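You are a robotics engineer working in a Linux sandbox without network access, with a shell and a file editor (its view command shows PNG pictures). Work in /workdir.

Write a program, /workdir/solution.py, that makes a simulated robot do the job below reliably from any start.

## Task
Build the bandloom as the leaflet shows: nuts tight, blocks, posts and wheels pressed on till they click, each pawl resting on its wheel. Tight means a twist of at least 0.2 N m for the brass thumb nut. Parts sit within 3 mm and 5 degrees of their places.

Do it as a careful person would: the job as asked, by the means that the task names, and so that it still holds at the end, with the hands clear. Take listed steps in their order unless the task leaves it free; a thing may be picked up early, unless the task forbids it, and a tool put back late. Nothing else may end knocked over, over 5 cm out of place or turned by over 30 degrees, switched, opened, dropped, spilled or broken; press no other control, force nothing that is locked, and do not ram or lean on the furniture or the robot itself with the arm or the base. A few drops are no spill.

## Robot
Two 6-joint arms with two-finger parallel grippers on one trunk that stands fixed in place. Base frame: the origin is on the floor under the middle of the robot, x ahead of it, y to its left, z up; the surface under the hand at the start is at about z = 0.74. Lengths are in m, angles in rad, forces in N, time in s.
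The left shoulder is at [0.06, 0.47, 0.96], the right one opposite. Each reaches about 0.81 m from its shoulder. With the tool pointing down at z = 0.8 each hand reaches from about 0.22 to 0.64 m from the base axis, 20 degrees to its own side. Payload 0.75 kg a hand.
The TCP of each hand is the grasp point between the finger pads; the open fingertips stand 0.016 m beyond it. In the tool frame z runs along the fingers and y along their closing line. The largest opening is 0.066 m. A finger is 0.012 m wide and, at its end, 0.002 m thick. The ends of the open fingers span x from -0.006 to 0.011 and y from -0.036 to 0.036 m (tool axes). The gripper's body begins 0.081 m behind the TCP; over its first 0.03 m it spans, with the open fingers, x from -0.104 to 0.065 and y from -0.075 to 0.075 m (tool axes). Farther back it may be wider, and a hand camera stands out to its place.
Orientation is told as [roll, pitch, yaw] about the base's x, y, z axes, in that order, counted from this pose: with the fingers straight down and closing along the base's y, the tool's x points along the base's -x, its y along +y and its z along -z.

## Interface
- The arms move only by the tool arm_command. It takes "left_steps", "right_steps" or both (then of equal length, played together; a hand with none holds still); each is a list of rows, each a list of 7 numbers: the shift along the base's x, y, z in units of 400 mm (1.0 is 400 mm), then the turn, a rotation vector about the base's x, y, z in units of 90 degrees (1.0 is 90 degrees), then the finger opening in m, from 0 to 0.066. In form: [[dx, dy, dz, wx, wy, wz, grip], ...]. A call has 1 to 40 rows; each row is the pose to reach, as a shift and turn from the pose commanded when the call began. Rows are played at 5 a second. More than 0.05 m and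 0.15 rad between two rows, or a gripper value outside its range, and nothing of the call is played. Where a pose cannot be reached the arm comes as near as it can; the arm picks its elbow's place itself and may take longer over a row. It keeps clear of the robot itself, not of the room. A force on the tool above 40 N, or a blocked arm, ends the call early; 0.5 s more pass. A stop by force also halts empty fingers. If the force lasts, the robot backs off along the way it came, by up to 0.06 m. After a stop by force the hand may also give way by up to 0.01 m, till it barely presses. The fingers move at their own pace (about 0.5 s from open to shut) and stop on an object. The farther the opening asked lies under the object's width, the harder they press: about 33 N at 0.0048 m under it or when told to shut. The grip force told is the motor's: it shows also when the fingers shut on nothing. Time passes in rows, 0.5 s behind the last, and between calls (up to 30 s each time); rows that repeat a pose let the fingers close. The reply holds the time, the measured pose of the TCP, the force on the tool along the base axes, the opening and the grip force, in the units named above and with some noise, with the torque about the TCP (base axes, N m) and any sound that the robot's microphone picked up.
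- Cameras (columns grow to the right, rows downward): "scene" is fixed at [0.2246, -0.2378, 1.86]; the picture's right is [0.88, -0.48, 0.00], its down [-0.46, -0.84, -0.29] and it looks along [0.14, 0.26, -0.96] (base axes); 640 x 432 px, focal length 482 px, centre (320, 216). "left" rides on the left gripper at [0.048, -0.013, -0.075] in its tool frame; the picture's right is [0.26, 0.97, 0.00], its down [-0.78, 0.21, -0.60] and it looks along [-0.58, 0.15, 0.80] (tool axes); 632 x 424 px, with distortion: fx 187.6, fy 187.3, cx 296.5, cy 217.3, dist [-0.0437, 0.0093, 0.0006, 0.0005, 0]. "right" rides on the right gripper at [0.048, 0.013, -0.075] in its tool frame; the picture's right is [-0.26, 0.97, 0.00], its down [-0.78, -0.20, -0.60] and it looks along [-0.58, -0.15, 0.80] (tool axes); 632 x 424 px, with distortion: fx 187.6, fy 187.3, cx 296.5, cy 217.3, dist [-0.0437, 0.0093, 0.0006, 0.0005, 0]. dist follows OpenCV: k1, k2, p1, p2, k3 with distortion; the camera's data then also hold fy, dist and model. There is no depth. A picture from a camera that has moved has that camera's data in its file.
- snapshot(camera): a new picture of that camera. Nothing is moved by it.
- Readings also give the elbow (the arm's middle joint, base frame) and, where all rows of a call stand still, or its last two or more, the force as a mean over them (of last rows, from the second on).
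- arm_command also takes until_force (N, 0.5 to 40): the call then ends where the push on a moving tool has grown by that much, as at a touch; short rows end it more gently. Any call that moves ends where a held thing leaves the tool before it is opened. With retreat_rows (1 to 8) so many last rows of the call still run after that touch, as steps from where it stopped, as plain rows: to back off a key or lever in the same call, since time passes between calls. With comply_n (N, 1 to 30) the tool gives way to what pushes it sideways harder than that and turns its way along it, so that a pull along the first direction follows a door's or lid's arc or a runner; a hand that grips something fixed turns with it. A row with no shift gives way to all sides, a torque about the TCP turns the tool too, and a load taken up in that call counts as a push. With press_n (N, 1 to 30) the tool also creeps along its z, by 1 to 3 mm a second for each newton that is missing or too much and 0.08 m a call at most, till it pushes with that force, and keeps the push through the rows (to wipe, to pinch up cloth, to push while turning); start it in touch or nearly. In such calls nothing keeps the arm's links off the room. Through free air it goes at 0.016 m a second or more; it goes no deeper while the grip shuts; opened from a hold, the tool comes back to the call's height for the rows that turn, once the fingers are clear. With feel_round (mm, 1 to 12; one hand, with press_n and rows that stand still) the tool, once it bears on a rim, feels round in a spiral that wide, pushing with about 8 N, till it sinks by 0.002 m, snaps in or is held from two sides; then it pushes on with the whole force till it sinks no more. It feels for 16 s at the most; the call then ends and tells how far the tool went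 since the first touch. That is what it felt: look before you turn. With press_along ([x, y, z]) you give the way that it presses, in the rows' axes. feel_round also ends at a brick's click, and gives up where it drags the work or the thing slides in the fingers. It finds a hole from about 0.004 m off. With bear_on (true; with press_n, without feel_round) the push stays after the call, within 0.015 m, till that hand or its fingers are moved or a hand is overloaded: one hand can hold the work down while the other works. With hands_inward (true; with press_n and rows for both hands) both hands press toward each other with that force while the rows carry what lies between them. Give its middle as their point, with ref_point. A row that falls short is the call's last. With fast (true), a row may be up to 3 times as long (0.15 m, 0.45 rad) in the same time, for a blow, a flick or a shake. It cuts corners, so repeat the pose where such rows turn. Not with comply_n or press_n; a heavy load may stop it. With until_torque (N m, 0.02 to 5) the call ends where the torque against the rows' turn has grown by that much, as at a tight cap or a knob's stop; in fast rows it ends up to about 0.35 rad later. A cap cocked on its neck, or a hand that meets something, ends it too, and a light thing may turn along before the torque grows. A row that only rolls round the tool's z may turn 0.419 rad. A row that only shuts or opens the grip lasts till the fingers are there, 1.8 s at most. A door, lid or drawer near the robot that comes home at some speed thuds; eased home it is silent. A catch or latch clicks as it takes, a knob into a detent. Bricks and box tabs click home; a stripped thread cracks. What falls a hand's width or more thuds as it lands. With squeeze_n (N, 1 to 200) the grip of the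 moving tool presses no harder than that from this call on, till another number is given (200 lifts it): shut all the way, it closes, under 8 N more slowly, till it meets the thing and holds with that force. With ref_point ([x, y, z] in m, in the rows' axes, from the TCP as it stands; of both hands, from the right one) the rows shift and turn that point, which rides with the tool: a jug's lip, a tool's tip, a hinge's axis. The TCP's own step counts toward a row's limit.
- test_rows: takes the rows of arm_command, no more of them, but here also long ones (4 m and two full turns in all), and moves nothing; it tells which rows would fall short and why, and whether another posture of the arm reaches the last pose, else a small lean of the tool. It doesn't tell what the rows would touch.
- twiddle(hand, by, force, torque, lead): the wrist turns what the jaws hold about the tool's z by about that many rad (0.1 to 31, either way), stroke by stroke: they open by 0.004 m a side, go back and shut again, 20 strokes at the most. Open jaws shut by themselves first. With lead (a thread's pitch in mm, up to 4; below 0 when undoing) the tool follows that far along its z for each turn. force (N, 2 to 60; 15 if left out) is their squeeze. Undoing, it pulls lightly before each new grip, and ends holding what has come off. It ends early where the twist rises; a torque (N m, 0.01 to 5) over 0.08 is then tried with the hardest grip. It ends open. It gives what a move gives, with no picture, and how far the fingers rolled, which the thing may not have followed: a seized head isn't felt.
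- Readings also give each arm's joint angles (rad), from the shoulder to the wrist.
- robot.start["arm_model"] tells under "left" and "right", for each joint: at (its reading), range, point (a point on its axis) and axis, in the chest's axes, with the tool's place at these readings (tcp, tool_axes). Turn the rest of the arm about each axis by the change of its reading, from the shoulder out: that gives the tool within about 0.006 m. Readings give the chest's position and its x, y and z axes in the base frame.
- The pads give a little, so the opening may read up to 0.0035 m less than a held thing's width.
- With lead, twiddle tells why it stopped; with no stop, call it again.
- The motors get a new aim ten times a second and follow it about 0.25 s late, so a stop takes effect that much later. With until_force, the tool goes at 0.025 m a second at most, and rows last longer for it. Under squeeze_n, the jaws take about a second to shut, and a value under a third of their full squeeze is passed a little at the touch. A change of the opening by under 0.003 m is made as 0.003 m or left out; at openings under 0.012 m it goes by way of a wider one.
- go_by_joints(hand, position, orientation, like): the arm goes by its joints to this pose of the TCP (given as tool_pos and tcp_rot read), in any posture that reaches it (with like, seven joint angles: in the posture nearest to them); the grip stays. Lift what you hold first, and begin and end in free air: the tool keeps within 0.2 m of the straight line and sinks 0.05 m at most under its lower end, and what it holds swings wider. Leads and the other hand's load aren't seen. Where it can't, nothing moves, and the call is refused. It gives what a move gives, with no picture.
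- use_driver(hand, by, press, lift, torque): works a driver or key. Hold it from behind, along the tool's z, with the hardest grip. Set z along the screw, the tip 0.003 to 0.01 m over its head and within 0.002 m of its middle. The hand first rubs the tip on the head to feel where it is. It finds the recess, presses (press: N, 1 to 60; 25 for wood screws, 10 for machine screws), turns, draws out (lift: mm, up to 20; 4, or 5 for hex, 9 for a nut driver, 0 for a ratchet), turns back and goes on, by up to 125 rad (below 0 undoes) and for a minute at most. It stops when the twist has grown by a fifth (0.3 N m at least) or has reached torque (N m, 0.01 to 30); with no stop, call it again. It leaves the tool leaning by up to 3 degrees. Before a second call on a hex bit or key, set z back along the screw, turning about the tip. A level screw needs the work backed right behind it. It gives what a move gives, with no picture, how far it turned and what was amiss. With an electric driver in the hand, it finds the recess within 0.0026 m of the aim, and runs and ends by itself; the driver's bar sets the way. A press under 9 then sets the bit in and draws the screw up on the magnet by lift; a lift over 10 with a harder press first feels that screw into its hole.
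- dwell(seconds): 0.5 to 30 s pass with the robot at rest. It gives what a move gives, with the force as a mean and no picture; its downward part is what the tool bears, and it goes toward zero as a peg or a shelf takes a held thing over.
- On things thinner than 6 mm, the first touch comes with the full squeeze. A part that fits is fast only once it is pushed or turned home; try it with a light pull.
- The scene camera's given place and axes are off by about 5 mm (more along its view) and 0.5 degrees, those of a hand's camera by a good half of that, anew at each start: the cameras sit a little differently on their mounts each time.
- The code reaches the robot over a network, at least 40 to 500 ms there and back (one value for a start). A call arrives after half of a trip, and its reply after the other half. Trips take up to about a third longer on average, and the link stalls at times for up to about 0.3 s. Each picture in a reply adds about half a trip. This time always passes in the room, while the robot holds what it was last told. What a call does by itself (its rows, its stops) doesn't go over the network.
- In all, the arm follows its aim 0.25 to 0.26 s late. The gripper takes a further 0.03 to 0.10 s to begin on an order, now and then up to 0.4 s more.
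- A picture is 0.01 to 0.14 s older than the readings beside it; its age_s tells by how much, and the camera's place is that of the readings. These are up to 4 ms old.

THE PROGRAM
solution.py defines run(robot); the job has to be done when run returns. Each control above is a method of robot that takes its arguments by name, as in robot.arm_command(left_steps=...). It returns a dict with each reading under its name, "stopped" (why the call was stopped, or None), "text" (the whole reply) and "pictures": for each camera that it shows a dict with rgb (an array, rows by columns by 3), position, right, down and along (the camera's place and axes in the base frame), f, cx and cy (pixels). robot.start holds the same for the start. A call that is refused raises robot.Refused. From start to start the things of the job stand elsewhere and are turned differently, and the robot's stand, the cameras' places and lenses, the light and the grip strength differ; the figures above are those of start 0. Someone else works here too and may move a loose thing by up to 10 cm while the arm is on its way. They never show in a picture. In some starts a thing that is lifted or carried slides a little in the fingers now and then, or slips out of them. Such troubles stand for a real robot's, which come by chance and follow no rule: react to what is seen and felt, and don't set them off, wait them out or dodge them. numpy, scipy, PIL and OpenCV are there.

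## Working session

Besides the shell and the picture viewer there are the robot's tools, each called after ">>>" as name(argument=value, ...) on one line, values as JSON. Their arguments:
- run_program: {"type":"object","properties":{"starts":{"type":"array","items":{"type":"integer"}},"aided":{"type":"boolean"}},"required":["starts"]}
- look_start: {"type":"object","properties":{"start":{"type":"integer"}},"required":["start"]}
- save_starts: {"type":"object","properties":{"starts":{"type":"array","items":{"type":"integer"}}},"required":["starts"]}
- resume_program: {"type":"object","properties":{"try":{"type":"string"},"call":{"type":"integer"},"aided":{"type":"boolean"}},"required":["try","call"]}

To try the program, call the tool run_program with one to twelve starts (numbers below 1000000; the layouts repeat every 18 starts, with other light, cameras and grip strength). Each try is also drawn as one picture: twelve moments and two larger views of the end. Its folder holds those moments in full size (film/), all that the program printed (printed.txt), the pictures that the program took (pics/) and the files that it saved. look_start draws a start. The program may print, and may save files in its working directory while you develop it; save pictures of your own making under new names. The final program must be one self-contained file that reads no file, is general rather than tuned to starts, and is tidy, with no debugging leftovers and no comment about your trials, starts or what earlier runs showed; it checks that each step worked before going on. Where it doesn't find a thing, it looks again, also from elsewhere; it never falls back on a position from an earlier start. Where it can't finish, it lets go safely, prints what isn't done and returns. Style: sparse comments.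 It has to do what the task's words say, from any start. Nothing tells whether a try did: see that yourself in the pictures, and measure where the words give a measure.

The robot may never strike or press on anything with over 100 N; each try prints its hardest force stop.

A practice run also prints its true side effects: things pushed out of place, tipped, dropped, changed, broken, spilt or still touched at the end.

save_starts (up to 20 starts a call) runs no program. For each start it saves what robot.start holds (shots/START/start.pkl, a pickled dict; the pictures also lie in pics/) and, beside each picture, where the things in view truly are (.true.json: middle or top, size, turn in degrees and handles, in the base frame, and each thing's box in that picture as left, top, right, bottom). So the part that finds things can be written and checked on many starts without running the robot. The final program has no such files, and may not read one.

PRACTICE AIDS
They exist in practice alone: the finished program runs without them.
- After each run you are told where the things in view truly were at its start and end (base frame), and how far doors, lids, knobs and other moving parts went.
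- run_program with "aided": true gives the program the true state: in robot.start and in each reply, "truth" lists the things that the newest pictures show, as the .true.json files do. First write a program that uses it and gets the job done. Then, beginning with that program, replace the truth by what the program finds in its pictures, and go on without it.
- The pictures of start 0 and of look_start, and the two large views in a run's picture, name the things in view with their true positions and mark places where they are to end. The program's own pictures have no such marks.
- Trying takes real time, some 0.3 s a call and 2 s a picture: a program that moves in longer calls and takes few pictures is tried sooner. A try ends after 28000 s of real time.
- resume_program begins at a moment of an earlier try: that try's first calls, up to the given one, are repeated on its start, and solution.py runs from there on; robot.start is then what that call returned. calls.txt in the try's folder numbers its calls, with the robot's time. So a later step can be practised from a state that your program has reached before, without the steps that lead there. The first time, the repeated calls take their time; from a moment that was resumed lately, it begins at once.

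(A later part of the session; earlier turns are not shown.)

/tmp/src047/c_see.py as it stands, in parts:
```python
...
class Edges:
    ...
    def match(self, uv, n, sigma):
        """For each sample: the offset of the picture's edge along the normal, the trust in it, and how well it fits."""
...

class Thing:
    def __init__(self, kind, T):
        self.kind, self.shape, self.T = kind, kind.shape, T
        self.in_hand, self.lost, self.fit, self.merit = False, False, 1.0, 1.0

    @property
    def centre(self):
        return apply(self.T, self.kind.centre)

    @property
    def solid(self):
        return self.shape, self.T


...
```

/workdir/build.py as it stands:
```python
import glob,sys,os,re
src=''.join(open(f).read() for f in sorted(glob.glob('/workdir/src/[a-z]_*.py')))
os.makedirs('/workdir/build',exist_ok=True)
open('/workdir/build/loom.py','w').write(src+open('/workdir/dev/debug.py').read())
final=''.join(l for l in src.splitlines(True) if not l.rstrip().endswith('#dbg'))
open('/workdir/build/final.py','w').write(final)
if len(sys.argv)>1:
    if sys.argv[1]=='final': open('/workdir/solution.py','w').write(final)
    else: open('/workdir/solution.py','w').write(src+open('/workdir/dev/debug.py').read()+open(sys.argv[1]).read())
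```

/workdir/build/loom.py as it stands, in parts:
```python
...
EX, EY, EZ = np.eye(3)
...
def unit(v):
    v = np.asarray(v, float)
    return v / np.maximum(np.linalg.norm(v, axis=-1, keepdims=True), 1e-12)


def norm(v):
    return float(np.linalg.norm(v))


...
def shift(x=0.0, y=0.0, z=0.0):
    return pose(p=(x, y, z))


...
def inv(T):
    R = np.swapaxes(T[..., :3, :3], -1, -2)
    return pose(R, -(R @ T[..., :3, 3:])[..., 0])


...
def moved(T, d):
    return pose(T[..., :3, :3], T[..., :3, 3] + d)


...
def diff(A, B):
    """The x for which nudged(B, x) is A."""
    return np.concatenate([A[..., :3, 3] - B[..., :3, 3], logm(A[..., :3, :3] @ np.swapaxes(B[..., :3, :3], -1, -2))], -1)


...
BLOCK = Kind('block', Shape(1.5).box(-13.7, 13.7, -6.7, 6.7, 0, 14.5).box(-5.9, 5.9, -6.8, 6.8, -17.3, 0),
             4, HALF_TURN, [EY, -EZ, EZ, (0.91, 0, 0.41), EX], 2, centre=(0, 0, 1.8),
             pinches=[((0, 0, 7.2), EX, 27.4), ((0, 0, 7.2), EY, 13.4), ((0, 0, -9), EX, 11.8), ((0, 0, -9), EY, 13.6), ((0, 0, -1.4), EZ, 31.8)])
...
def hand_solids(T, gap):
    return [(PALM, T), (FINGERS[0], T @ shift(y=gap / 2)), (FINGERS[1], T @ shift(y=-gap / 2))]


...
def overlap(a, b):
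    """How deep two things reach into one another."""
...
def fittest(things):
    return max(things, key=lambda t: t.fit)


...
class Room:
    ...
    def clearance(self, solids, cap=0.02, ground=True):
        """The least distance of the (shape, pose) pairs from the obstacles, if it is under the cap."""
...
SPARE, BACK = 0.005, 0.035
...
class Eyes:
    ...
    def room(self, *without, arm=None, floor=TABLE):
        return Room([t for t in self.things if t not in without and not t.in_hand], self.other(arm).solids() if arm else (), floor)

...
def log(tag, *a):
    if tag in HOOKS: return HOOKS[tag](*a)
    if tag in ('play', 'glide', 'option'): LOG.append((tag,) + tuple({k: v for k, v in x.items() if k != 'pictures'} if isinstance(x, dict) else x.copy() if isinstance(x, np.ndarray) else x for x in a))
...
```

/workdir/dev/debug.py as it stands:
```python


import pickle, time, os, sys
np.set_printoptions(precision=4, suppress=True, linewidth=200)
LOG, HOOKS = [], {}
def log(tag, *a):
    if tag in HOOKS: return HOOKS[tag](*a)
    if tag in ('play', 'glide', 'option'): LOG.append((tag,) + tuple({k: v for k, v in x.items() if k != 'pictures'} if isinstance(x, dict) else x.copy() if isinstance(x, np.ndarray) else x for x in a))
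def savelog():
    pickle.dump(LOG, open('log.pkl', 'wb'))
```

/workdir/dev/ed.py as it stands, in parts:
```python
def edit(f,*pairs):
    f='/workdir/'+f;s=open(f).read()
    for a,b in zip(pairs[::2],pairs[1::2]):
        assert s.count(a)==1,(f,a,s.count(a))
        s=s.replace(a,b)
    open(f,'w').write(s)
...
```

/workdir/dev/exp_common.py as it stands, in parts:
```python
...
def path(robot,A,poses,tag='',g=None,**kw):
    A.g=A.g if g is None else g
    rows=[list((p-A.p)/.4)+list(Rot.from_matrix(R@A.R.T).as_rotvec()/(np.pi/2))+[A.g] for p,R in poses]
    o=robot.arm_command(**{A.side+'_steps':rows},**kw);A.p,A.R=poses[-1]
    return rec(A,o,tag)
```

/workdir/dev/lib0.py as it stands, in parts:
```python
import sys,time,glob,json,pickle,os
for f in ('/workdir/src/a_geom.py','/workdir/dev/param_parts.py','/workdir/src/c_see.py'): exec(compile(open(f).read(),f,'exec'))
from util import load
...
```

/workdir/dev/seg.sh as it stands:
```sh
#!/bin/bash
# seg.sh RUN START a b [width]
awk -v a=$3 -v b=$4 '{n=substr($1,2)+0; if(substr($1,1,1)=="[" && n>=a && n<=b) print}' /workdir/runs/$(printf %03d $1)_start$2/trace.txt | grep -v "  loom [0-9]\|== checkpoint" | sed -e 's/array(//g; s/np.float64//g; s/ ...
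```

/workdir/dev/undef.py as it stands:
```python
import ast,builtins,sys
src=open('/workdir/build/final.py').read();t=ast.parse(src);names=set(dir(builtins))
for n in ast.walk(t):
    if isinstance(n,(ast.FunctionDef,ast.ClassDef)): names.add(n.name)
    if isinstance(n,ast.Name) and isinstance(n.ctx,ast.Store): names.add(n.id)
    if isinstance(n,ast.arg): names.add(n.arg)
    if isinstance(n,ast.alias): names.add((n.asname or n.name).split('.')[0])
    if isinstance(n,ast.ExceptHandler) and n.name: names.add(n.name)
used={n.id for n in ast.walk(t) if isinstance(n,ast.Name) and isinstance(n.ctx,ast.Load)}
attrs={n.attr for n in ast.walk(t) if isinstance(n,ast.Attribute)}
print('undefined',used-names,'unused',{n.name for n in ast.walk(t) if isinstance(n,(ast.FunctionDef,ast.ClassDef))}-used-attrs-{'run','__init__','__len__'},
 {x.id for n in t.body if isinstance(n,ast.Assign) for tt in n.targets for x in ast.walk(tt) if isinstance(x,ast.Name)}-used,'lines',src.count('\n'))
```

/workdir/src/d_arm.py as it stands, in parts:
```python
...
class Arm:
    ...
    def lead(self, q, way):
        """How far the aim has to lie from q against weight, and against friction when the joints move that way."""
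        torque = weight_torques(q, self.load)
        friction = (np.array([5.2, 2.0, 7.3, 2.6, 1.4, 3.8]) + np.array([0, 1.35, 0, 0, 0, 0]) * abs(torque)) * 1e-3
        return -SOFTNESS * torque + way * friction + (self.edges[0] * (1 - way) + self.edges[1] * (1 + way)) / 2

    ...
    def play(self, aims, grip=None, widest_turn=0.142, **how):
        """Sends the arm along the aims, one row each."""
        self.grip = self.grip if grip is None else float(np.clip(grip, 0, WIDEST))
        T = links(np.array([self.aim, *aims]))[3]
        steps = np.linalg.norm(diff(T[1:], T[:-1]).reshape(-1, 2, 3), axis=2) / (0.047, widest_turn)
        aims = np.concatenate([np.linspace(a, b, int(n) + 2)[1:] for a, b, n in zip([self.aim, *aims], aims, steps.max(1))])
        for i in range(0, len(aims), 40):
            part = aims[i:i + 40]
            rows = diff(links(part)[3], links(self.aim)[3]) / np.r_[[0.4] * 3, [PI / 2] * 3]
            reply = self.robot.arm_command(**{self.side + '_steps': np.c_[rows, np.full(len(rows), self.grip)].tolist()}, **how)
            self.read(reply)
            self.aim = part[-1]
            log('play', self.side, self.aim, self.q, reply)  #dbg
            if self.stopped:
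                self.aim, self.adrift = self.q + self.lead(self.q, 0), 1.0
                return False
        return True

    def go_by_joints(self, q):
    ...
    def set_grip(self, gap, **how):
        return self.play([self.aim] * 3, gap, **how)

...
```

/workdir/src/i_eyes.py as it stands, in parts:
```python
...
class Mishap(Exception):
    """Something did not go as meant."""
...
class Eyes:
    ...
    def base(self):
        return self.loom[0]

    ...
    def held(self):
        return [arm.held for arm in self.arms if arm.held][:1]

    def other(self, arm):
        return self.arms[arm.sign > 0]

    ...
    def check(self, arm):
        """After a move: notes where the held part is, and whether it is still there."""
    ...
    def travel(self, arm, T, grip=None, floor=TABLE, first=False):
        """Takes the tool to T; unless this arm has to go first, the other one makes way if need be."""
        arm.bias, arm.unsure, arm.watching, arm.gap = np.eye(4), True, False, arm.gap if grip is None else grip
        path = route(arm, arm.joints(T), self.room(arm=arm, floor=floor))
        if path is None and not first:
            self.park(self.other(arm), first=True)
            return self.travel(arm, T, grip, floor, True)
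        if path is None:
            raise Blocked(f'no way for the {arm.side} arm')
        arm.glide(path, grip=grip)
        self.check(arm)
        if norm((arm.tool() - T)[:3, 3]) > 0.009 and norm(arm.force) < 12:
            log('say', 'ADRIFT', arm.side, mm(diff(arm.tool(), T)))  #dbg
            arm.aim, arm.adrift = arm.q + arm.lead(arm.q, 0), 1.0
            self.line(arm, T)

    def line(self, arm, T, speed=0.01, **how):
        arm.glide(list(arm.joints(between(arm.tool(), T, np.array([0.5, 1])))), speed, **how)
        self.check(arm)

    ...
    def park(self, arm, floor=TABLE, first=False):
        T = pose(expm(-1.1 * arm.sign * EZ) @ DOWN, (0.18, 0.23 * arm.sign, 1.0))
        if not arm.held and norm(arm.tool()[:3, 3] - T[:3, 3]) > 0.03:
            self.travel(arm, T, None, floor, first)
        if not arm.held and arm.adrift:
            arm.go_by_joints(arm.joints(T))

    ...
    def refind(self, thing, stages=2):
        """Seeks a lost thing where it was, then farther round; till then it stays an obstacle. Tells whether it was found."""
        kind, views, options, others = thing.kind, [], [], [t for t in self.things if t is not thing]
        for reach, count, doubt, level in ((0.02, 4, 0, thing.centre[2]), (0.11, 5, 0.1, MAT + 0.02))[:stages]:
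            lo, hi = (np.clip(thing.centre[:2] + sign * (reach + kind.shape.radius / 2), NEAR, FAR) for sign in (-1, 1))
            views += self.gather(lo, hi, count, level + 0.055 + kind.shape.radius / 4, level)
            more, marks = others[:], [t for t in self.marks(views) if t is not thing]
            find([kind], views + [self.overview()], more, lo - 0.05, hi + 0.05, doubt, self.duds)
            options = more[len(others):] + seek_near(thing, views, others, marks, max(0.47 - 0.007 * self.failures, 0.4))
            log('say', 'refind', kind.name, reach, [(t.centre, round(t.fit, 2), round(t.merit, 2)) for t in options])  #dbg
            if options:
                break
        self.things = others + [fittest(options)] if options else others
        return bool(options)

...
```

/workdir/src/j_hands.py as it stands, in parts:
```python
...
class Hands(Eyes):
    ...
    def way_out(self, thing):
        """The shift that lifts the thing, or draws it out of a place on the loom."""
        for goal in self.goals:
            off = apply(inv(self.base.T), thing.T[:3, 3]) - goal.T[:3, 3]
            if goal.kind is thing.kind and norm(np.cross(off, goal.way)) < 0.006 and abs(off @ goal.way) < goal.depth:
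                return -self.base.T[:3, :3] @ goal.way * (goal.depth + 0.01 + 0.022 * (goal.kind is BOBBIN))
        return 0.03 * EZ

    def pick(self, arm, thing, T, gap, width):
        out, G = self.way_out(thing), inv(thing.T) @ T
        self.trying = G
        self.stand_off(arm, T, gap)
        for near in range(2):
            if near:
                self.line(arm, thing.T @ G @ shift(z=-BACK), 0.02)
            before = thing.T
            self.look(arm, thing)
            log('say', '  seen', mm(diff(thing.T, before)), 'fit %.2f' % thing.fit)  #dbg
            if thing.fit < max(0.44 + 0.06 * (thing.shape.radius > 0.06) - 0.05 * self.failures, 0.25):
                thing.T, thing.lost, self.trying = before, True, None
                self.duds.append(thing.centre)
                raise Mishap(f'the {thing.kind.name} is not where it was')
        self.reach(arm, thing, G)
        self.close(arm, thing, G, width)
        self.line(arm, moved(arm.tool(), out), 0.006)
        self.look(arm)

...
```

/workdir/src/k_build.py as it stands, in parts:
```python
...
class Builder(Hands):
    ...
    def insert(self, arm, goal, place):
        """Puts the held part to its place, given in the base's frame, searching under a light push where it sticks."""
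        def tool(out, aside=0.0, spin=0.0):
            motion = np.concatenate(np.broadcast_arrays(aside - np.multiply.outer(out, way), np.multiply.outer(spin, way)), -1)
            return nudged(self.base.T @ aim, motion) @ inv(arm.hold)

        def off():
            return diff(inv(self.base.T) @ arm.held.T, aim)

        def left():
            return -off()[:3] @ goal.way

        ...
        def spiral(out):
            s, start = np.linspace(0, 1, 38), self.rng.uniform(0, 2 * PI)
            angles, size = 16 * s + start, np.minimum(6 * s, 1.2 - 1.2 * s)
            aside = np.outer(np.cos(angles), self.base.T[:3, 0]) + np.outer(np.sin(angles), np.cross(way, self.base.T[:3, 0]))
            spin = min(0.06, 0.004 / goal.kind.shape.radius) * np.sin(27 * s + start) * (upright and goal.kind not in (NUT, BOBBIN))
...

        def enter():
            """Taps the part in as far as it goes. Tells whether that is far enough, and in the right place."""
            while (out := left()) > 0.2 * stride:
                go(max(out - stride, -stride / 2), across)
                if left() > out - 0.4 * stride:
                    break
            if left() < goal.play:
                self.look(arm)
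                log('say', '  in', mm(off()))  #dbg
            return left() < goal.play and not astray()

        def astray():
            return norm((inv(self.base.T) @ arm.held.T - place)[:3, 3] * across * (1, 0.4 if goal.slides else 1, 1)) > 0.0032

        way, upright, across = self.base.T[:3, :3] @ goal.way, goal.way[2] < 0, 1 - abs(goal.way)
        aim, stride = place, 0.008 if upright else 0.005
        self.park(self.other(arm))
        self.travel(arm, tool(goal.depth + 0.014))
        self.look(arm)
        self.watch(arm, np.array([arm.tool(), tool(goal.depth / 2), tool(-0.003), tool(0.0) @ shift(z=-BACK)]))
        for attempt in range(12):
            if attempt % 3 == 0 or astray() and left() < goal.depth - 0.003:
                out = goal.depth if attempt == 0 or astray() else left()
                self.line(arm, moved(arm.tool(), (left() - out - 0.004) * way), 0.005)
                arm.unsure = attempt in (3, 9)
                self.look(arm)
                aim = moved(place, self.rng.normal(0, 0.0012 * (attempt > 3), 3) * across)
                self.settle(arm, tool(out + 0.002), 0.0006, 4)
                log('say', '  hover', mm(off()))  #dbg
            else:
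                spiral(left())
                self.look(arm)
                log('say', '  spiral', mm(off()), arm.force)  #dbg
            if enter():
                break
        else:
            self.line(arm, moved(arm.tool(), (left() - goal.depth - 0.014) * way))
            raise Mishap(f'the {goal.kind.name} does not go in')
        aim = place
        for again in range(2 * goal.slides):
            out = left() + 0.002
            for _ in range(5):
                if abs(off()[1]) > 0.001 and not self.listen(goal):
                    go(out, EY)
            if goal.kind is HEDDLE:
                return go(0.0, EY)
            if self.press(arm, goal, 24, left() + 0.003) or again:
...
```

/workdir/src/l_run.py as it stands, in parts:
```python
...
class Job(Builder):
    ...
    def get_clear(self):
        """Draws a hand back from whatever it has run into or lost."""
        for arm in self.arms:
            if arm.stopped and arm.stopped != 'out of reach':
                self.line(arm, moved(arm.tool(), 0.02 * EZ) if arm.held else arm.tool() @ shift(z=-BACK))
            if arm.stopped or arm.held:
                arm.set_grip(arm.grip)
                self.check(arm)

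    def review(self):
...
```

```bash
cd /workdir; python - <<'E'
import sys; sys.path.insert(0,'dev')
from ed import *
edit('src/k_build.py',"""            if left() < goal.play:
                self.look(arm)
                log('say', '  in', mm(off()))  #dbg
            return left() < goal.play and not astray()

        def astray():
            return norm((inv(self.base.T) @ arm.held.T - place)[:3, 3] * across * (1, 0.4 if goal.slides else 1, 1)) > 0.0032

        way, upright, across = self.base.T[:3, :3] @ goal.way, goal.way[2] < 0, 1 - abs(goal.way)
        aim, stride = place, 0.008 if upright else 0.005
        self.park(self.other(arm))
        self.travel(arm, tool(goal.depth + 0.014))
        self.look(arm)
""","""            if left() < goal.play:
                look()
                log('say', '  in', mm(off()))  #dbg
            return left() < goal.play and not astray()

        def sag():
            \"\"\"How far one end hangs down, if the other one has caught.\"\"\"
            drop = norm(np.cross(off()[3:], goal.way)) * goal.kind.shape.radius
            return drop * (drop > 0.008)

        def astray():
            return sag() or norm((inv(self.base.T) @ arm.held.T - place)[:3, 3] * across * (1, 0.4 if goal.slides else 1, 1)) > 0.0032

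        def give_up(why):
            self.line(arm, moved(arm.tool(), (left() - sag() - goal.depth - 0.014) * way), 0.005)
            raise Mishap(f'the {goal.kind.name} {why}')

        def look():
            self.look(arm)
            if norm(diff(arm.hold, planned)[3:]) > 0.3:
                arm.hold, arm.held.T = arm.hold, arm.held.T
                give_up('has turned in the fingers')

        way, upright, across = self.base.T[:3, :3] @ goal.way, goal.way[2] < 0, 1 - abs(goal.way)
        aim, planned, stride = place, arm.hold, 0.008 if upright else 0.005
        self.park(self.other(arm))
        self.travel(arm, tool(goal.depth + 0.014))
        look()
""".replace("                arm.hold, arm.held.T = arm.hold, arm.held.T\n",""),
"""                self.line(arm, moved(arm.tool(), (left() - out - 0.004) * way), 0.005)
                arm.unsure = attempt in (3, 9)
                self.look(arm)
""","""                self.line(arm, moved(arm.tool(), (left() - sag() - out - 0.004) * way), 0.005)
                arm.unsure = attempt in (3, 9)
                look()
""","""                spiral(left())
                self.look(arm)
                log('say', '  spiral', mm(off()), arm.force)  #dbg
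            if enter():
                break
        else:
            self.line(arm, moved(arm.tool(), (left() - goal.depth - 0.014) * way))
            raise Mishap(f'the {goal.kind.name} does not go in')
""","""                spiral(left())
                look()
                log('say', '  spiral', mm(off()), arm.force)  #dbg
            if not sag() and enter():
                break
        else:
            give_up('does not go in')
""")
edit('src/l_run.py','''        """Draws a hand back from whatever it has run into or lost."""
        for arm in self.arms:
            if arm.stopped and arm.stopped != 'out of reach':
                self.line(arm, moved(arm.tool(), 0.02 * EZ) if arm.held else arm.tool() @ shift(z=-BACK))
            if arm.stopped or arm.held:
                arm.set_grip(arm.grip)
                self.check(arm)
''','''        """Draws a hand back from whatever it has run into or lost, and a held part out of the loom."""
        def near_loom(margin):
            return arm.held and max(overlap(arm.held, t) for t in self.loom) > -margin

        def draw_out():
            arm.forget_aim()
            self.line(arm, moved(arm.tool(), 0.018 * unit(self.way_out(arm.held))), 0.005)

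        for arm in self.arms:
            if arm.stopped and arm.stopped != 'out of reach':
                draw_out() if arm.held else self.line(arm, arm.tool() @ shift(z=-BACK))
            if arm.stopped or arm.held:
                arm.set_grip(arm.grip)
                self.check(arm)
            for _ in range(5 if near_loom(0.025) else 0):
                self.look(arm)
                if not near_loom(0.004):
                    break
                log('say', '  draw out')  #dbg
                draw_out()
''')
edit('src/d_arm.py',"""                self.aim, self.adrift = self.q + self.lead(self.q, 0), 1.0
                return False
        return True
""","""                self.forget_aim()
                return False
        return True

    def forget_aim(self):
        \"\"\"Takes the arm to be told to stay where it is.\"\"\"
        self.aim, self.adrift = self.q + self.lead(self.q, 0), 1.0
""")
edit('src/i_eyes.py',"            arm.aim, arm.adrift = arm.q + arm.lead(arm.q, 0), 1.0\n","            arm.forget_aim()\n",
"        self.things = others + [fittest(options)] if options else others\n",
"        for option in options:\n            option.studied = True\n        self.things = others + [fittest(options)] if options else others\n")
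edit('src/c_see.py',"self.in_hand, self.lost, self.fit, self.merit = False, False, 1.0, 1.0","self.in_hand, self.lost, self.studied, self.fit, self.merit = False, False, False, 1.0, 1.0")
edit('src/j_hands.py',"""                raise Mishap(f'the {thing.kind.name} is not where it was')
""","""                raise Mishap(f'the {thing.kind.name} is not where it was')
        if thing.kind is BLOCK and thing.fit < 0.55 and not thing.studied:
            thing.lost, self.trying = True, None
            raise Mishap('it is not clear how the block lies')
""")
E
cd dev; cat > t_turn.py <<'E'
import glob,re,collections,numpy as np
for f in sorted(glob.glob('/workdir/runs/0[45][05-7]_start*/trace.txt')):
    run=f.split('/')[3]
    if int(run[:3])<45: continue
    kind=None;r=np.zeros(3);ins=0;most=0
    for l in open(f):
        m=re.match(r'\[(\d+)\] plan (\D+) \d',l)
        if m: kind=m[2];r=np.zeros(3);ins=0;most=0
        m=re.match(r'\[(\d+)\]   hold (.*) fit',l)
        if m: r+=np.array(m[2].split(),float)[3:];most=max(most,np.linalg.norm(r))
        if '  watch ' in l: ins=1
        if ins and ('inserted' in l or 'MISHAP' in l):
            if most>200: print(run[1:3],run[9:],l.split()[0],kind,'%.0f'%most,'X' if 'MISHAP' in l else '',end=' | ')
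            ins=0
E
python t_turn.py
```

```text
45 44 [932] block 464  | 45 44 [1401] bobbin 243  | 46 49 [863] beam 476  | 46 52 [1483] bobbin 246  | 46 52 [1526] heddle 1142 X | 46 57 [938] block 252  | 47 59 [442] nut 365  | 47 68 [892] beam 815 X | 47 68 [1564] bobbin 294  | 47 68 [1718] heddle 229  | 47 69 [284] nut 380  | 50 66 [1015] block 256  | 50 67 [1476] bobbin 639 X | 50 89 [866] beam 1008  | 55 78 [434] nut 207  | 55 80 [938] block 218  | 55 84 [485] nut 217  | 55 93 [933] beam 782 X | 
```

```bash
cd /workdir; python - <<'E'
import sys; sys.path.insert(0,'dev')
from ed import *
edit('src/k_build.py',"""            if norm(diff(arm.hold, planned)[3:]) > 0.3:
""","""            turned = norm(diff(arm.hold, planned)[3:])
            if turned > 0.5 or turned > 0.15 and self.room().clearance(hand_solids(tool(0.0), arm.gap)) < 0.001:
""")
edit('src/c_see.py',"""class Thing:
    def __init__(self, kind, T):
        self.kind, self.shape, self.T = kind, kind.shape, T
        self.in_hand, self.lost, self.studied, self.fit, self.merit = False, False, False, 1.0, 1.0
""","""class Thing:
    in_hand = lost = studied = False
    fit = merit = 1.0

    def __init__(self, kind, T):
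        self.kind, self.shape, self.T = kind, kind.shape, T
""")
E
cat dev/x_n.py; grep "checkpoint" runs/055_start93/trace.txt | sed -n '14,24p'; grep "checkpoint" runs/055_start79/trace.txt | awk '$4>760 && $4<870'; sed -i 's/^K=.*/K=2/' dev/x_n.py; python build.py dev/x_n.py; (cd dev; python undef.py)
```

```text
exec(open('/workdir/dev/harness.py').read())
K=1
def run(robot):
    job,resumed=begin(robot,Job)
    try:
        try:
            for goal in [g for g in job.goals if not g.done][:K]:
                job.persist(job.place,goal,keep=goal.kind,tries=8)
        except Mishap as e: say('GAVE UP',e)
    except Halt as e: say('GAVE UP halt',e)
    savelog();print('undone',[g.kind.name for g in job.goals if not g.done])
[235] == checkpoint 233 inserted nut cpu 82
[370] == checkpoint 369 placed nut cpu 85
[384] == checkpoint 383 holding nut cpu 87
[398] == checkpoint 397 holding nut cpu 89
[412] == checkpoint 411 holding nut cpu 90
[427] == checkpoint 425 inserted nut cpu 92
[572] == checkpoint 571 placed nut cpu 95
[584] == checkpoint 583 holding brace cpu 96
[598] == checkpoint 597 holding brace cpu 97
[614] == checkpoint 612 inserted brace cpu 99
[618] == checkpoint 616 placed brace cpu 99
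[766] == checkpoint 764 inserted beam cpu 117
[770] == checkpoint 768 placed beam cpu 117
[786] == checkpoint 785 holding block cpu 119
[798] == checkpoint 797 holding block cpu 119
[822] == checkpoint 822 inserted block cpu 121
[824] == checkpoint 824 placed block cpu 121
[838] == checkpoint 837 holding block cpu 123
[854] == checkpoint 853 holding block cpu 124
undefined set() unused set() set() lines 2813
```

```bash
cd /workdir; grep "checkpoint" runs/055_start93/trace.txt | awk '$4>830 && $4<870'
```

```text
[840] == checkpoint 838 inserted beam cpu 117
[844] == checkpoint 842 placed beam cpu 117
[860] == checkpoint 859 holding beam cpu 119
```

>>> resume_program(try="055_start79", call=853)

```text
start 79: the program ran to its end; ended at 2387 s after 106 calls; force stops 0; side effects: none; picture: runs/056_start79/film.png
truly, at the start (base frame, m): band loom base middle [0.525, 0.2, 0.779], turned -90.0 degrees; eared loom side middle [0.538, 0.64, 0.793], turned 16.0 degrees; plain loom side middle [0.49, 0.475, 0.786], turned -180.0 degrees; notched brace middle [0.555, -0.118, 0.76], turned 0.0 degrees; round warp beam middle [0.554, -0.001, 0.771], turned -90.0 degrees; notched brace middle [0.555, -0.164, 0.76], turned 0.0 degrees; round warp beam middle [0.554, -0.063, 0.771], turned -90.0 degrees; orange pawl middle [0.353, -0.162, 0.755], turned -180.0 degrees; orange pawl middle [0.306, -0.231, 0.746], turned -72.0 degrees; white rigid heddle middle [0.55, 0.397, 0.794], turned -90.0 degrees; yellow weft bobbin middle [0.404, -0.272, 0.755], turned -166.0 degrees; brass thumb nut middle [0.344, 0.273, 0.756], turned -89.0 degrees; brass thumb nut middle [0.348, 0.347, 0.756], turned 42.0 degrees; black ratchet wheel middle [0.365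, 0.032, 0.763], turned -143.0 degrees; black ratchet wheel middle [0.35, 0.173, 0.763], turned 53.0 degrees; bearing block middle [0.358, -0.075, 0.756], turned 27.0 degrees
truly, at the end (base frame, m): band loom base middle [0.473, 0.213, 0.779], turned -101.0 degrees; eared loom side middle [0.388, 0.23, 0.809], turned -101.0 degrees; plain loom side middle [0.509, 0.206, 0.802], turned 79.0 degrees; notched brace middle [0.464, 0.271, 0.806], turned -11.0 degrees; round warp beam middle [0.421, 0.106, 0.816], turned -101.0 degrees; notched brace middle [0.442, 0.163, 0.806], turned -11.0 degrees; round warp beam middle [0.468, 0.331, 0.816], turned -101.0 degrees; orange pawl middle [0.353, -0.161, 0.755], turned -180.0 degrees; orange pawl middle [0.306, -0.231, 0.746], turned -72.0 degrees; white rigid heddle middle [0.549, 0.398, 0.794], turned -90.0 degrees; yellow weft bobbin middle [0.404, -0.272, 0.755], turned -166.0 degrees; brass thumb nut middle [0.492, 0.209, 0.782], turned -20.0 degrees; brass thumb nut middle [0.414, 0.225, 0.782], turned -61.0 degrees; black ratchet wheel middle [0.364, 0.033, 0.763], turned -143.0 degrees; black ratchet wheel middle [0.457, 0.736, 0.754], turned -58.0 degrees; bearing block middle [0.556, 0.314, 0.839], turned 76.0 degrees
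undone ['block', 'wheel', 'wheel', 'pawl', 'pawl', 'post', 'post', 'bobbin', 'heddle']
```

>>> resume_program(try="055_start93", call=859)

```text
start 93: the program ran to its end; ended at 2194 s after 72 calls; force stops 0; side effects: none; picture: runs/057_start93/film.png
truly, at the start (base frame, m): band loom base middle [0.526, 0.2, 0.779], turned -90.0 degrees; eared loom side middle [0.535, 0.632, 0.793], turned 29.0 degrees; plain loom side middle [0.49, 0.475, 0.786], turned 180.0 degrees; notched brace middle [0.555, -0.118, 0.76], turned 0.0 degrees; round warp beam middle [0.554, -0.001, 0.771], turned -90.0 degrees; notched brace middle [0.554, -0.151, 0.76], turned -175.0 degrees; round warp beam middle [0.554, -0.063, 0.771], turned -90.0 degrees; orange pawl middle [0.353, -0.162, 0.755], turned -180.0 degrees; orange pawl middle [0.406, -0.255, 0.752], turned -101.0 degrees; white rigid heddle middle [0.55, 0.397, 0.794], turned -90.0 degrees; yellow weft bobbin middle [0.478, -0.216, 0.776], turned -90.0 degrees; brass thumb nut middle [0.306, 0.387, 0.75], turned -145.0 degrees; brass thumb nut middle [0.325, 0.313, 0.756], turned 100.0 degrees; black ratchet wheel middle [0.322, -0.09, 0.763], turned 69.0 degrees; black ratchet wheel middle [0.307, 0.147, 0.761], turned -121.0 degrees; bearing block middle [0.369, 0.089, 0.756], turned 0.0 degrees
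truly, at the end (base frame, m): band loom base middle [0.46, 0.218, 0.779], turned -94.0 degrees; eared loom side middle [0.374, 0.225, 0.809], turned -95.0 degrees; plain loom side middle [0.497, 0.216, 0.802], turned 85.0 degrees; notched brace middle [0.445, 0.275, 0.806], turned -5.0 degrees; round warp beam middle [0.422, 0.105, 0.816], turned -94.0 degrees; notched brace middle [0.436, 0.165, 0.806], turned 176.0 degrees; round warp beam middle [0.442, 0.335, 0.816], turned 86.0 degrees; orange pawl middle [0.353, -0.162, 0.755], turned -180.0 degrees; orange pawl middle [0.406, -0.257, 0.751], turned -100.0 degrees; white rigid heddle middle [0.55, 0.397, 0.794], turned -90.0 degrees; yellow weft bobbin middle [0.478, -0.216, 0.776], turned -90.0 degrees; brass thumb nut middle [0.48, 0.217, 0.782], turned -3.0 degrees; brass thumb nut middle [0.4, 0.223, 0.782], turned 131.0 degrees; black ratchet wheel middle [0.305, 0.148, 0.761], turned -121.0 degrees; bearing block middle [0.463, -0.31, 0.747], turned 0.0 degrees; bearing block middle [0.676, -0.205, 0.752], turned 130.0 degrees
undone ['block', 'block', 'block', 'wheel', 'wheel', 'pawl', 'pawl', 'post', 'post', 'bobbin', 'heddle']
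```

```bash
cd /workdir; dev/seg.sh 56 79 850 1000 100 | grep -v "orient\|press\|tap" | head -44; echo;  dev/seg.sh 57 93 850 1000 100 | grep -v "orient\|press" | head -70
```

```text
[855] loom fit 0.73 0.73 -0.1 -0.0 0.0 -0.0 -0.0 -2.8
[855] plan block 0.5 ['L13']
[857] hold 0.2 0.2 0.5 -15.3 -35.0 -12.5 fit 0.57
[857] watch 521 34.3 ('-149 -48 24', 'lean 0.92')
[862] hold -2.9 0.1 0.7 -29.2 -2042.9 16.5 fit 0.71 0.62 0.72
[863] MISHAP the block has turned in the fingers
[866] hold 0.6 -0.1 0.0 -10.1 5.1 -8.2 fit 0.68 0.70 0.48
[868] loom fit 0.72 0.72 0.4 2.4 0.0 0.0 0.0 3.5
[868] plan block 5.1 ['L13', 'R13']
[870] hold -2.5 -0.1 -0.6 -26.7 -43.4 1.3 fit 0.64
[872] across fit 0.61
[876] close right block miss -0.5 -0.1 -0.2 -2.2 -1.2 -0.2 gap 12.9 13.4 33.3
[880] hold 1.1 -0.6 0.5 13.7 1.0 -9.1 fit 0.71
[880] plan block 2.3 ['R13']
[882] hold 0.0 -0.1 0.3 9.7 -3.1 29.2 fit 0.67
[882] watch 1344 44.4 ('21 126 61', 'lean 1.04')
[887] hold 0.7 0.5 -0.7 -13.7 12.0 -19.1 fit 0.70 0.67 0.67
[891] hover -0.4 1.4 20.5 0.7 4.5 -4.6
[896] hold -0.1 0.0 0.1 -4.7 13.4 -3.9 fit 0.71 0.67 0.68
[896] in 0.3 -1.9 7.8 6.1 16.1 10.1
[907] >> arm_command heard: snap
[914] loom fit 0.72 0.72 0.5 2.4 0.0 -0.0 0.0 -1.5
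[914] plan block 3.5 ['R12', 'L13']
[916] seen 0.7 -1.1 -0.0 -17.1 2.2 1.1 fit 0.54
[918] seen -0.0 -0.3 0.1 -23.7 -2.7 -4.2 fit 0.56
[924] close right block miss 0.9 -0.1 -0.7 1.2 2.0 -4.6 gap 11.0 11.8 33.1
[926] hold 0.4 0.1 0.5 -25.7 -77.4 10.5 fit 0.68
[926] plan block 2.7 ['R11', 'L13']
[928] hold -0.2 -0.2 -0.1 1.2 36.8 -20.5 fit 0.65
[930] across fit 0.71
[933] close left block miss 0.7 0.1 0.3 -1.3 4.2 -3.1 gap 12.9 13.4 32.7
[937] hold 0.5 1.1 0.7 -28.4 -9.1 24.3 fit 0.61
[937] plan block 0.2 ['L13']
[939] hold 0.6 -0.1 0.6 11.3 88.9 -37.8 fit 0.63
[939] watch 50 8.1 ('-87 -211 42', 'lean 0.78')
[944] hold 0.4 -0.2 -0.5 8.7 17.9 -7.3 fit 0.73 0.67 0.74
[946] hover 0.4 -0.2 19.5 0.1 -2.8 0.1
[951] hold -0.1 0.2 -0.4 3.5 -11.6 -11.0 fit 0.63 0.60 0.58
[951] in 0.7 0.1 1.9 3.7 4.5 14.7
[956] >> arm_command heard: snap

[861] hold 0.1 -0.1 0.1 0.1 -2.5 -0.5 fit 0.69
[862] loom fit 0.74 0.74 1.7 -0.0 0.1 0.1 0.1 -0.0
[862] plan beam 0.2 ['R27']
[864] hold 0.1 0.0 0.1 0.1 -2.1 -0.3 fit 0.68
[864] watch 850 21.8 ('90 135 60', 'lean 1.10')
[869] hold -0.4 -0.0 -0.4 -0.5 3.7 2.0 fit 0.67 0.69 0.64
[872] hover -0.6 -0.1 31.8 -0.6 3.2 1.2
[873] tap -1.4 -0.2 26.7 2.3 6.0 1.6 [ 3.2 5.9 -0.4]
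[874] tap -1.8 -1.0 23.3 -2.9 20.3 -4.5 [0.4 3.3 0.2]
[875] tap -2.8 -0.2 22.2 3.5 17.0 -1.3 [2.6 5.1 1.5]
[878] hold 0.3 -0.1 0.4 -2.4 -12.6 9.5 fit 0.69 0.72 0.64
[878] spiral 0.8 -1.0 19.1 -13.8 12.4 0.6 [-3.7 -4.8 1. ]
[879] tap -2.4 -1.5 13.8 2.0 16.3 -2.1 [ 4.2 7.5 -2. ]
[880] tap -2.1 -1.6 10.7 3.2 21.9 0.2 [ 3.7 9.2 -2.5]
[883] hold 0.4 -0.2 1.1 2.3 27.7 -9.9 fit 0.66 0.67 0.63
[883] spiral 1.5 0.4 3.9 32.4 3.3 4.1 [ 6.7 12.5 -3.8]
[884] tap -0.7 -1.7 1.3 7.4 14.7 7.5 [-0.5 3.6 -2.7]
[886] hold -0.4 0.1 -0.9 -1.3 2.4 5.7 fit 0.72 0.72 0.69
[886] in 0.7 -1.1 0.7 6.0 16.3 0.1
[890] sight 2 0.73
[890] placed 0.6 -0.9 0.0 4.3 -0.0 -0.5 beam
[894] loom fit 0.73 0.73 0.0 1.5 0.0 0.1 0.1 2.3
[894] plan block 2.3 ['L13']
[896] seen 0.0 -0.0 0.0 29.4 6.3 1.4 fit 0.59
[898] seen -0.1 0.6 0.0 19.6 2.9 -1.8 fit 0.57
[904] close left block miss -0.3 -0.7 0.4 -0.8 0.7 2.6 gap 12.9 13.4 31.9
[906] hold 1.8 0.1 1.0 5.5 -9.5 2.5 fit 0.66
[906] plan block 1.3 ['L13']
[908] hold -0.4 0.2 0.3 -8.5 -15.4 -2.5 fit 0.64
[908] watch 5 10.0 ('-90 -240 117', 'lean 0.87')
[913] hold 1.2 0.0 -0.8 -4.9 65.9 -1.1 fit 0.62 0.62 0.52
[917] hover 0.6 -0.8 18.2 -6.1 -0.4 -2.0
[918] tap 1.7 -1.3 8.9 -7.7 -7.0 -0.6 [-2.2 -0.2 -0.6]
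[919] tap 1.6 0.9 2.7 -2.6 -8.6 4.1 [-0.6 -0.5 2.4]
[920] tap 1.7 1.5 2.5 2.6 -9.9 2.1 [0.3 0.2 6.5]
[922] hold 0.4 -0.1 -0.0 9.8 29.6 -7.4 fit 0.64 0.63 0.54
[922] in 0.8 0.8 2.4 8.0 -41.6 12.0
[928] >> arm_command heard: snap
```

```bash
cd /workdir && python build.py final && cd dev && python undef.py; cd /workdir; wc solution.py; grep -n "log(\|#dbg\|open(\|pickle\|truth" solution.py | head -20
```

```text
undefined set() unused set() set() lines 2813
  2813  19993 152372 solution.py
965:    r, g, b = np.moveaxis(np.log(rgb + np.float32(8)), -1, 0)
```

```bash
cd /workdir && cat build.py && sed -n 1,140p solution.py
```

```text
import glob,sys,os,re
src=''.join(open(f).read() for f in sorted(glob.glob('/workdir/src/[a-z]_*.py')))
os.makedirs('/workdir/build',exist_ok=True)
open('/workdir/build/loom.py','w').write(src+open('/workdir/dev/debug.py').read())
final=''.join(l for l in src.splitlines(True) if not l.rstrip().endswith('#dbg'))
open('/workdir/build/final.py','w').write(final)
if len(sys.argv)>1:
    if sys.argv[1]=='final': open('/workdir/solution.py','w').write(final)
    else: open('/workdir/solution.py','w').write(src+open('/workdir/dev/debug.py').read()+open(sys.argv[1]).read())
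"""Builds the bandloom, passing parts from hand to hand until they lie right for their places.

Parts are found by fitting their edge models to the pictures. Lengths are in metres, shapes are given in millimetres.
"""
import contextlib
import copy
import functools
import itertools
import re

import cv2
import numpy as np
from scipy.linalg import block_diag
from scipy.optimize import linprog
from scipy.spatial import ConvexHull, KDTree
from scipy.spatial.transform import Rotation

MM = 1e-3
PI = np.pi
EX, EY, EZ = np.eye(3)


# ---------------------------------------------------------------- rigid motions

def unit(v):
    v = np.asarray(v, float)
    return v / np.maximum(np.linalg.norm(v, axis=-1, keepdims=True), 1e-12)


def norm(v):
    return float(np.linalg.norm(v))


def expm(w):
    w = np.array(w, float)
    if w.ndim == 1:
        return cv2.Rodrigues(w)[0]
    return Rotation.from_rotvec(w.reshape(-1, 3)).as_matrix().reshape(w.shape + (3,))


def logm(R):
    return Rotation.from_matrix(R).as_rotvec()


def pose(R=np.eye(3), p=np.zeros(3)):
    """One pose, or a stack of them; the helpers below take stacks too."""
    p = np.asarray(p)
    T = np.zeros(max(R.shape[:-2], p.shape[:-1], key=len) + (4, 4))
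    T[..., :3, :3], T[..., :3, 3], T[..., 3, 3] = R, p, 1
    return T


def shift(x=0.0, y=0.0, z=0.0):
    return pose(p=(x, y, z))


def at_mm(x=0.0, y=0.0, z=0.0):
    return shift(x * MM, y * MM, z * MM)


def turn(axis, angle):
    return pose(expm(np.multiply.outer(angle, axis)))


def inv(T):
    R = np.swapaxes(T[..., :3, :3], -1, -2)
    return pose(R, -(R @ T[..., :3, 3:])[..., 0])


def apply(T, P):
    P = np.asarray(P)
    return P @ np.swapaxes(T[..., :3, :3], -1, -2) + (T[..., :3, 3] if P.ndim == 1 else T[..., None, :3, 3])


def moved(T, d):
    return pose(T[..., :3, :3], T[..., :3, 3] + d)


def nudged(T, x):
    """T shifted by x[:3] and turned by x[3:] about its own origin, both in world axes."""
    return pose(expm(x[..., 3:]) @ T[..., :3, :3], T[..., :3, 3] + x[..., :3])


def diff(A, B):
    """The x for which nudged(B, x) is A."""
    return np.concatenate([A[..., :3, 3] - B[..., :3, 3], logm(A[..., :3, :3] @ np.swapaxes(B[..., :3, :3], -1, -2))], -1)


def between(A, B, s):
    return nudged(A, np.multiply.outer(s, diff(B, A)))


def grid(*axes):
    return np.stack(np.meshgrid(*axes, indexing='ij'), -1).reshape(-1, len(axes))


def best_of(scores):
    return np.unravel_index(np.argmax(scores), np.shape(scores))


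def heading(v):
    return float(np.arctan2(v[1], v[0]))


def angle(a, b):
    return np.arccos(np.clip((unit(a) * unit(b)).sum(-1), -1, 1))


def swing(a, b):
    """The least rotation that takes the direction a to b."""
    axis = np.cross(a, b)
    return expm(unit(axis if norm(axis) > 1e-9 else np.cross(a, (0.6, 0.64, 0.48))) * angle(a, b))


# ---------------------------------------------------------------- shapes

UPRIGHT = turn(EX, PI / 2)


class Shape:
    """Convex pieces for sight lines and collisions, and sampled edges for matching pictures."""

    def __init__(self, step=2.0):
        self.step = step
        self.hulls, self.rows, self.lines, self.skins = [], [], 0, {}

    def count(self, length):
        return max(1, int(round(length / self.step)))

    def edge(self, a, b, n1, n2, smooth=False, line=None):
        n = self.count(norm(b - a) / MM)
        self.lines += line is None
        P = a + (np.arange(n)[:, None] + 0.5) / n * (b - a)
        rest = np.r_[unit(b - a), n1, n2, smooth, self.lines, norm(b - a) / n]
        self.rows.append(np.c_[P, np.tile(rest, (n, 1))])

    def prism(self, outline, z0, z1, at=np.eye(4), solid=True, hole=False):
        """A counter-clockwise outline drawn out from z0 to z1."""
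        Q = np.array(outline, float)
        lo, hi = (apply(at, np.c_[Q, np.full(len(Q), z)] * MM) for z in (z0, z1))
```

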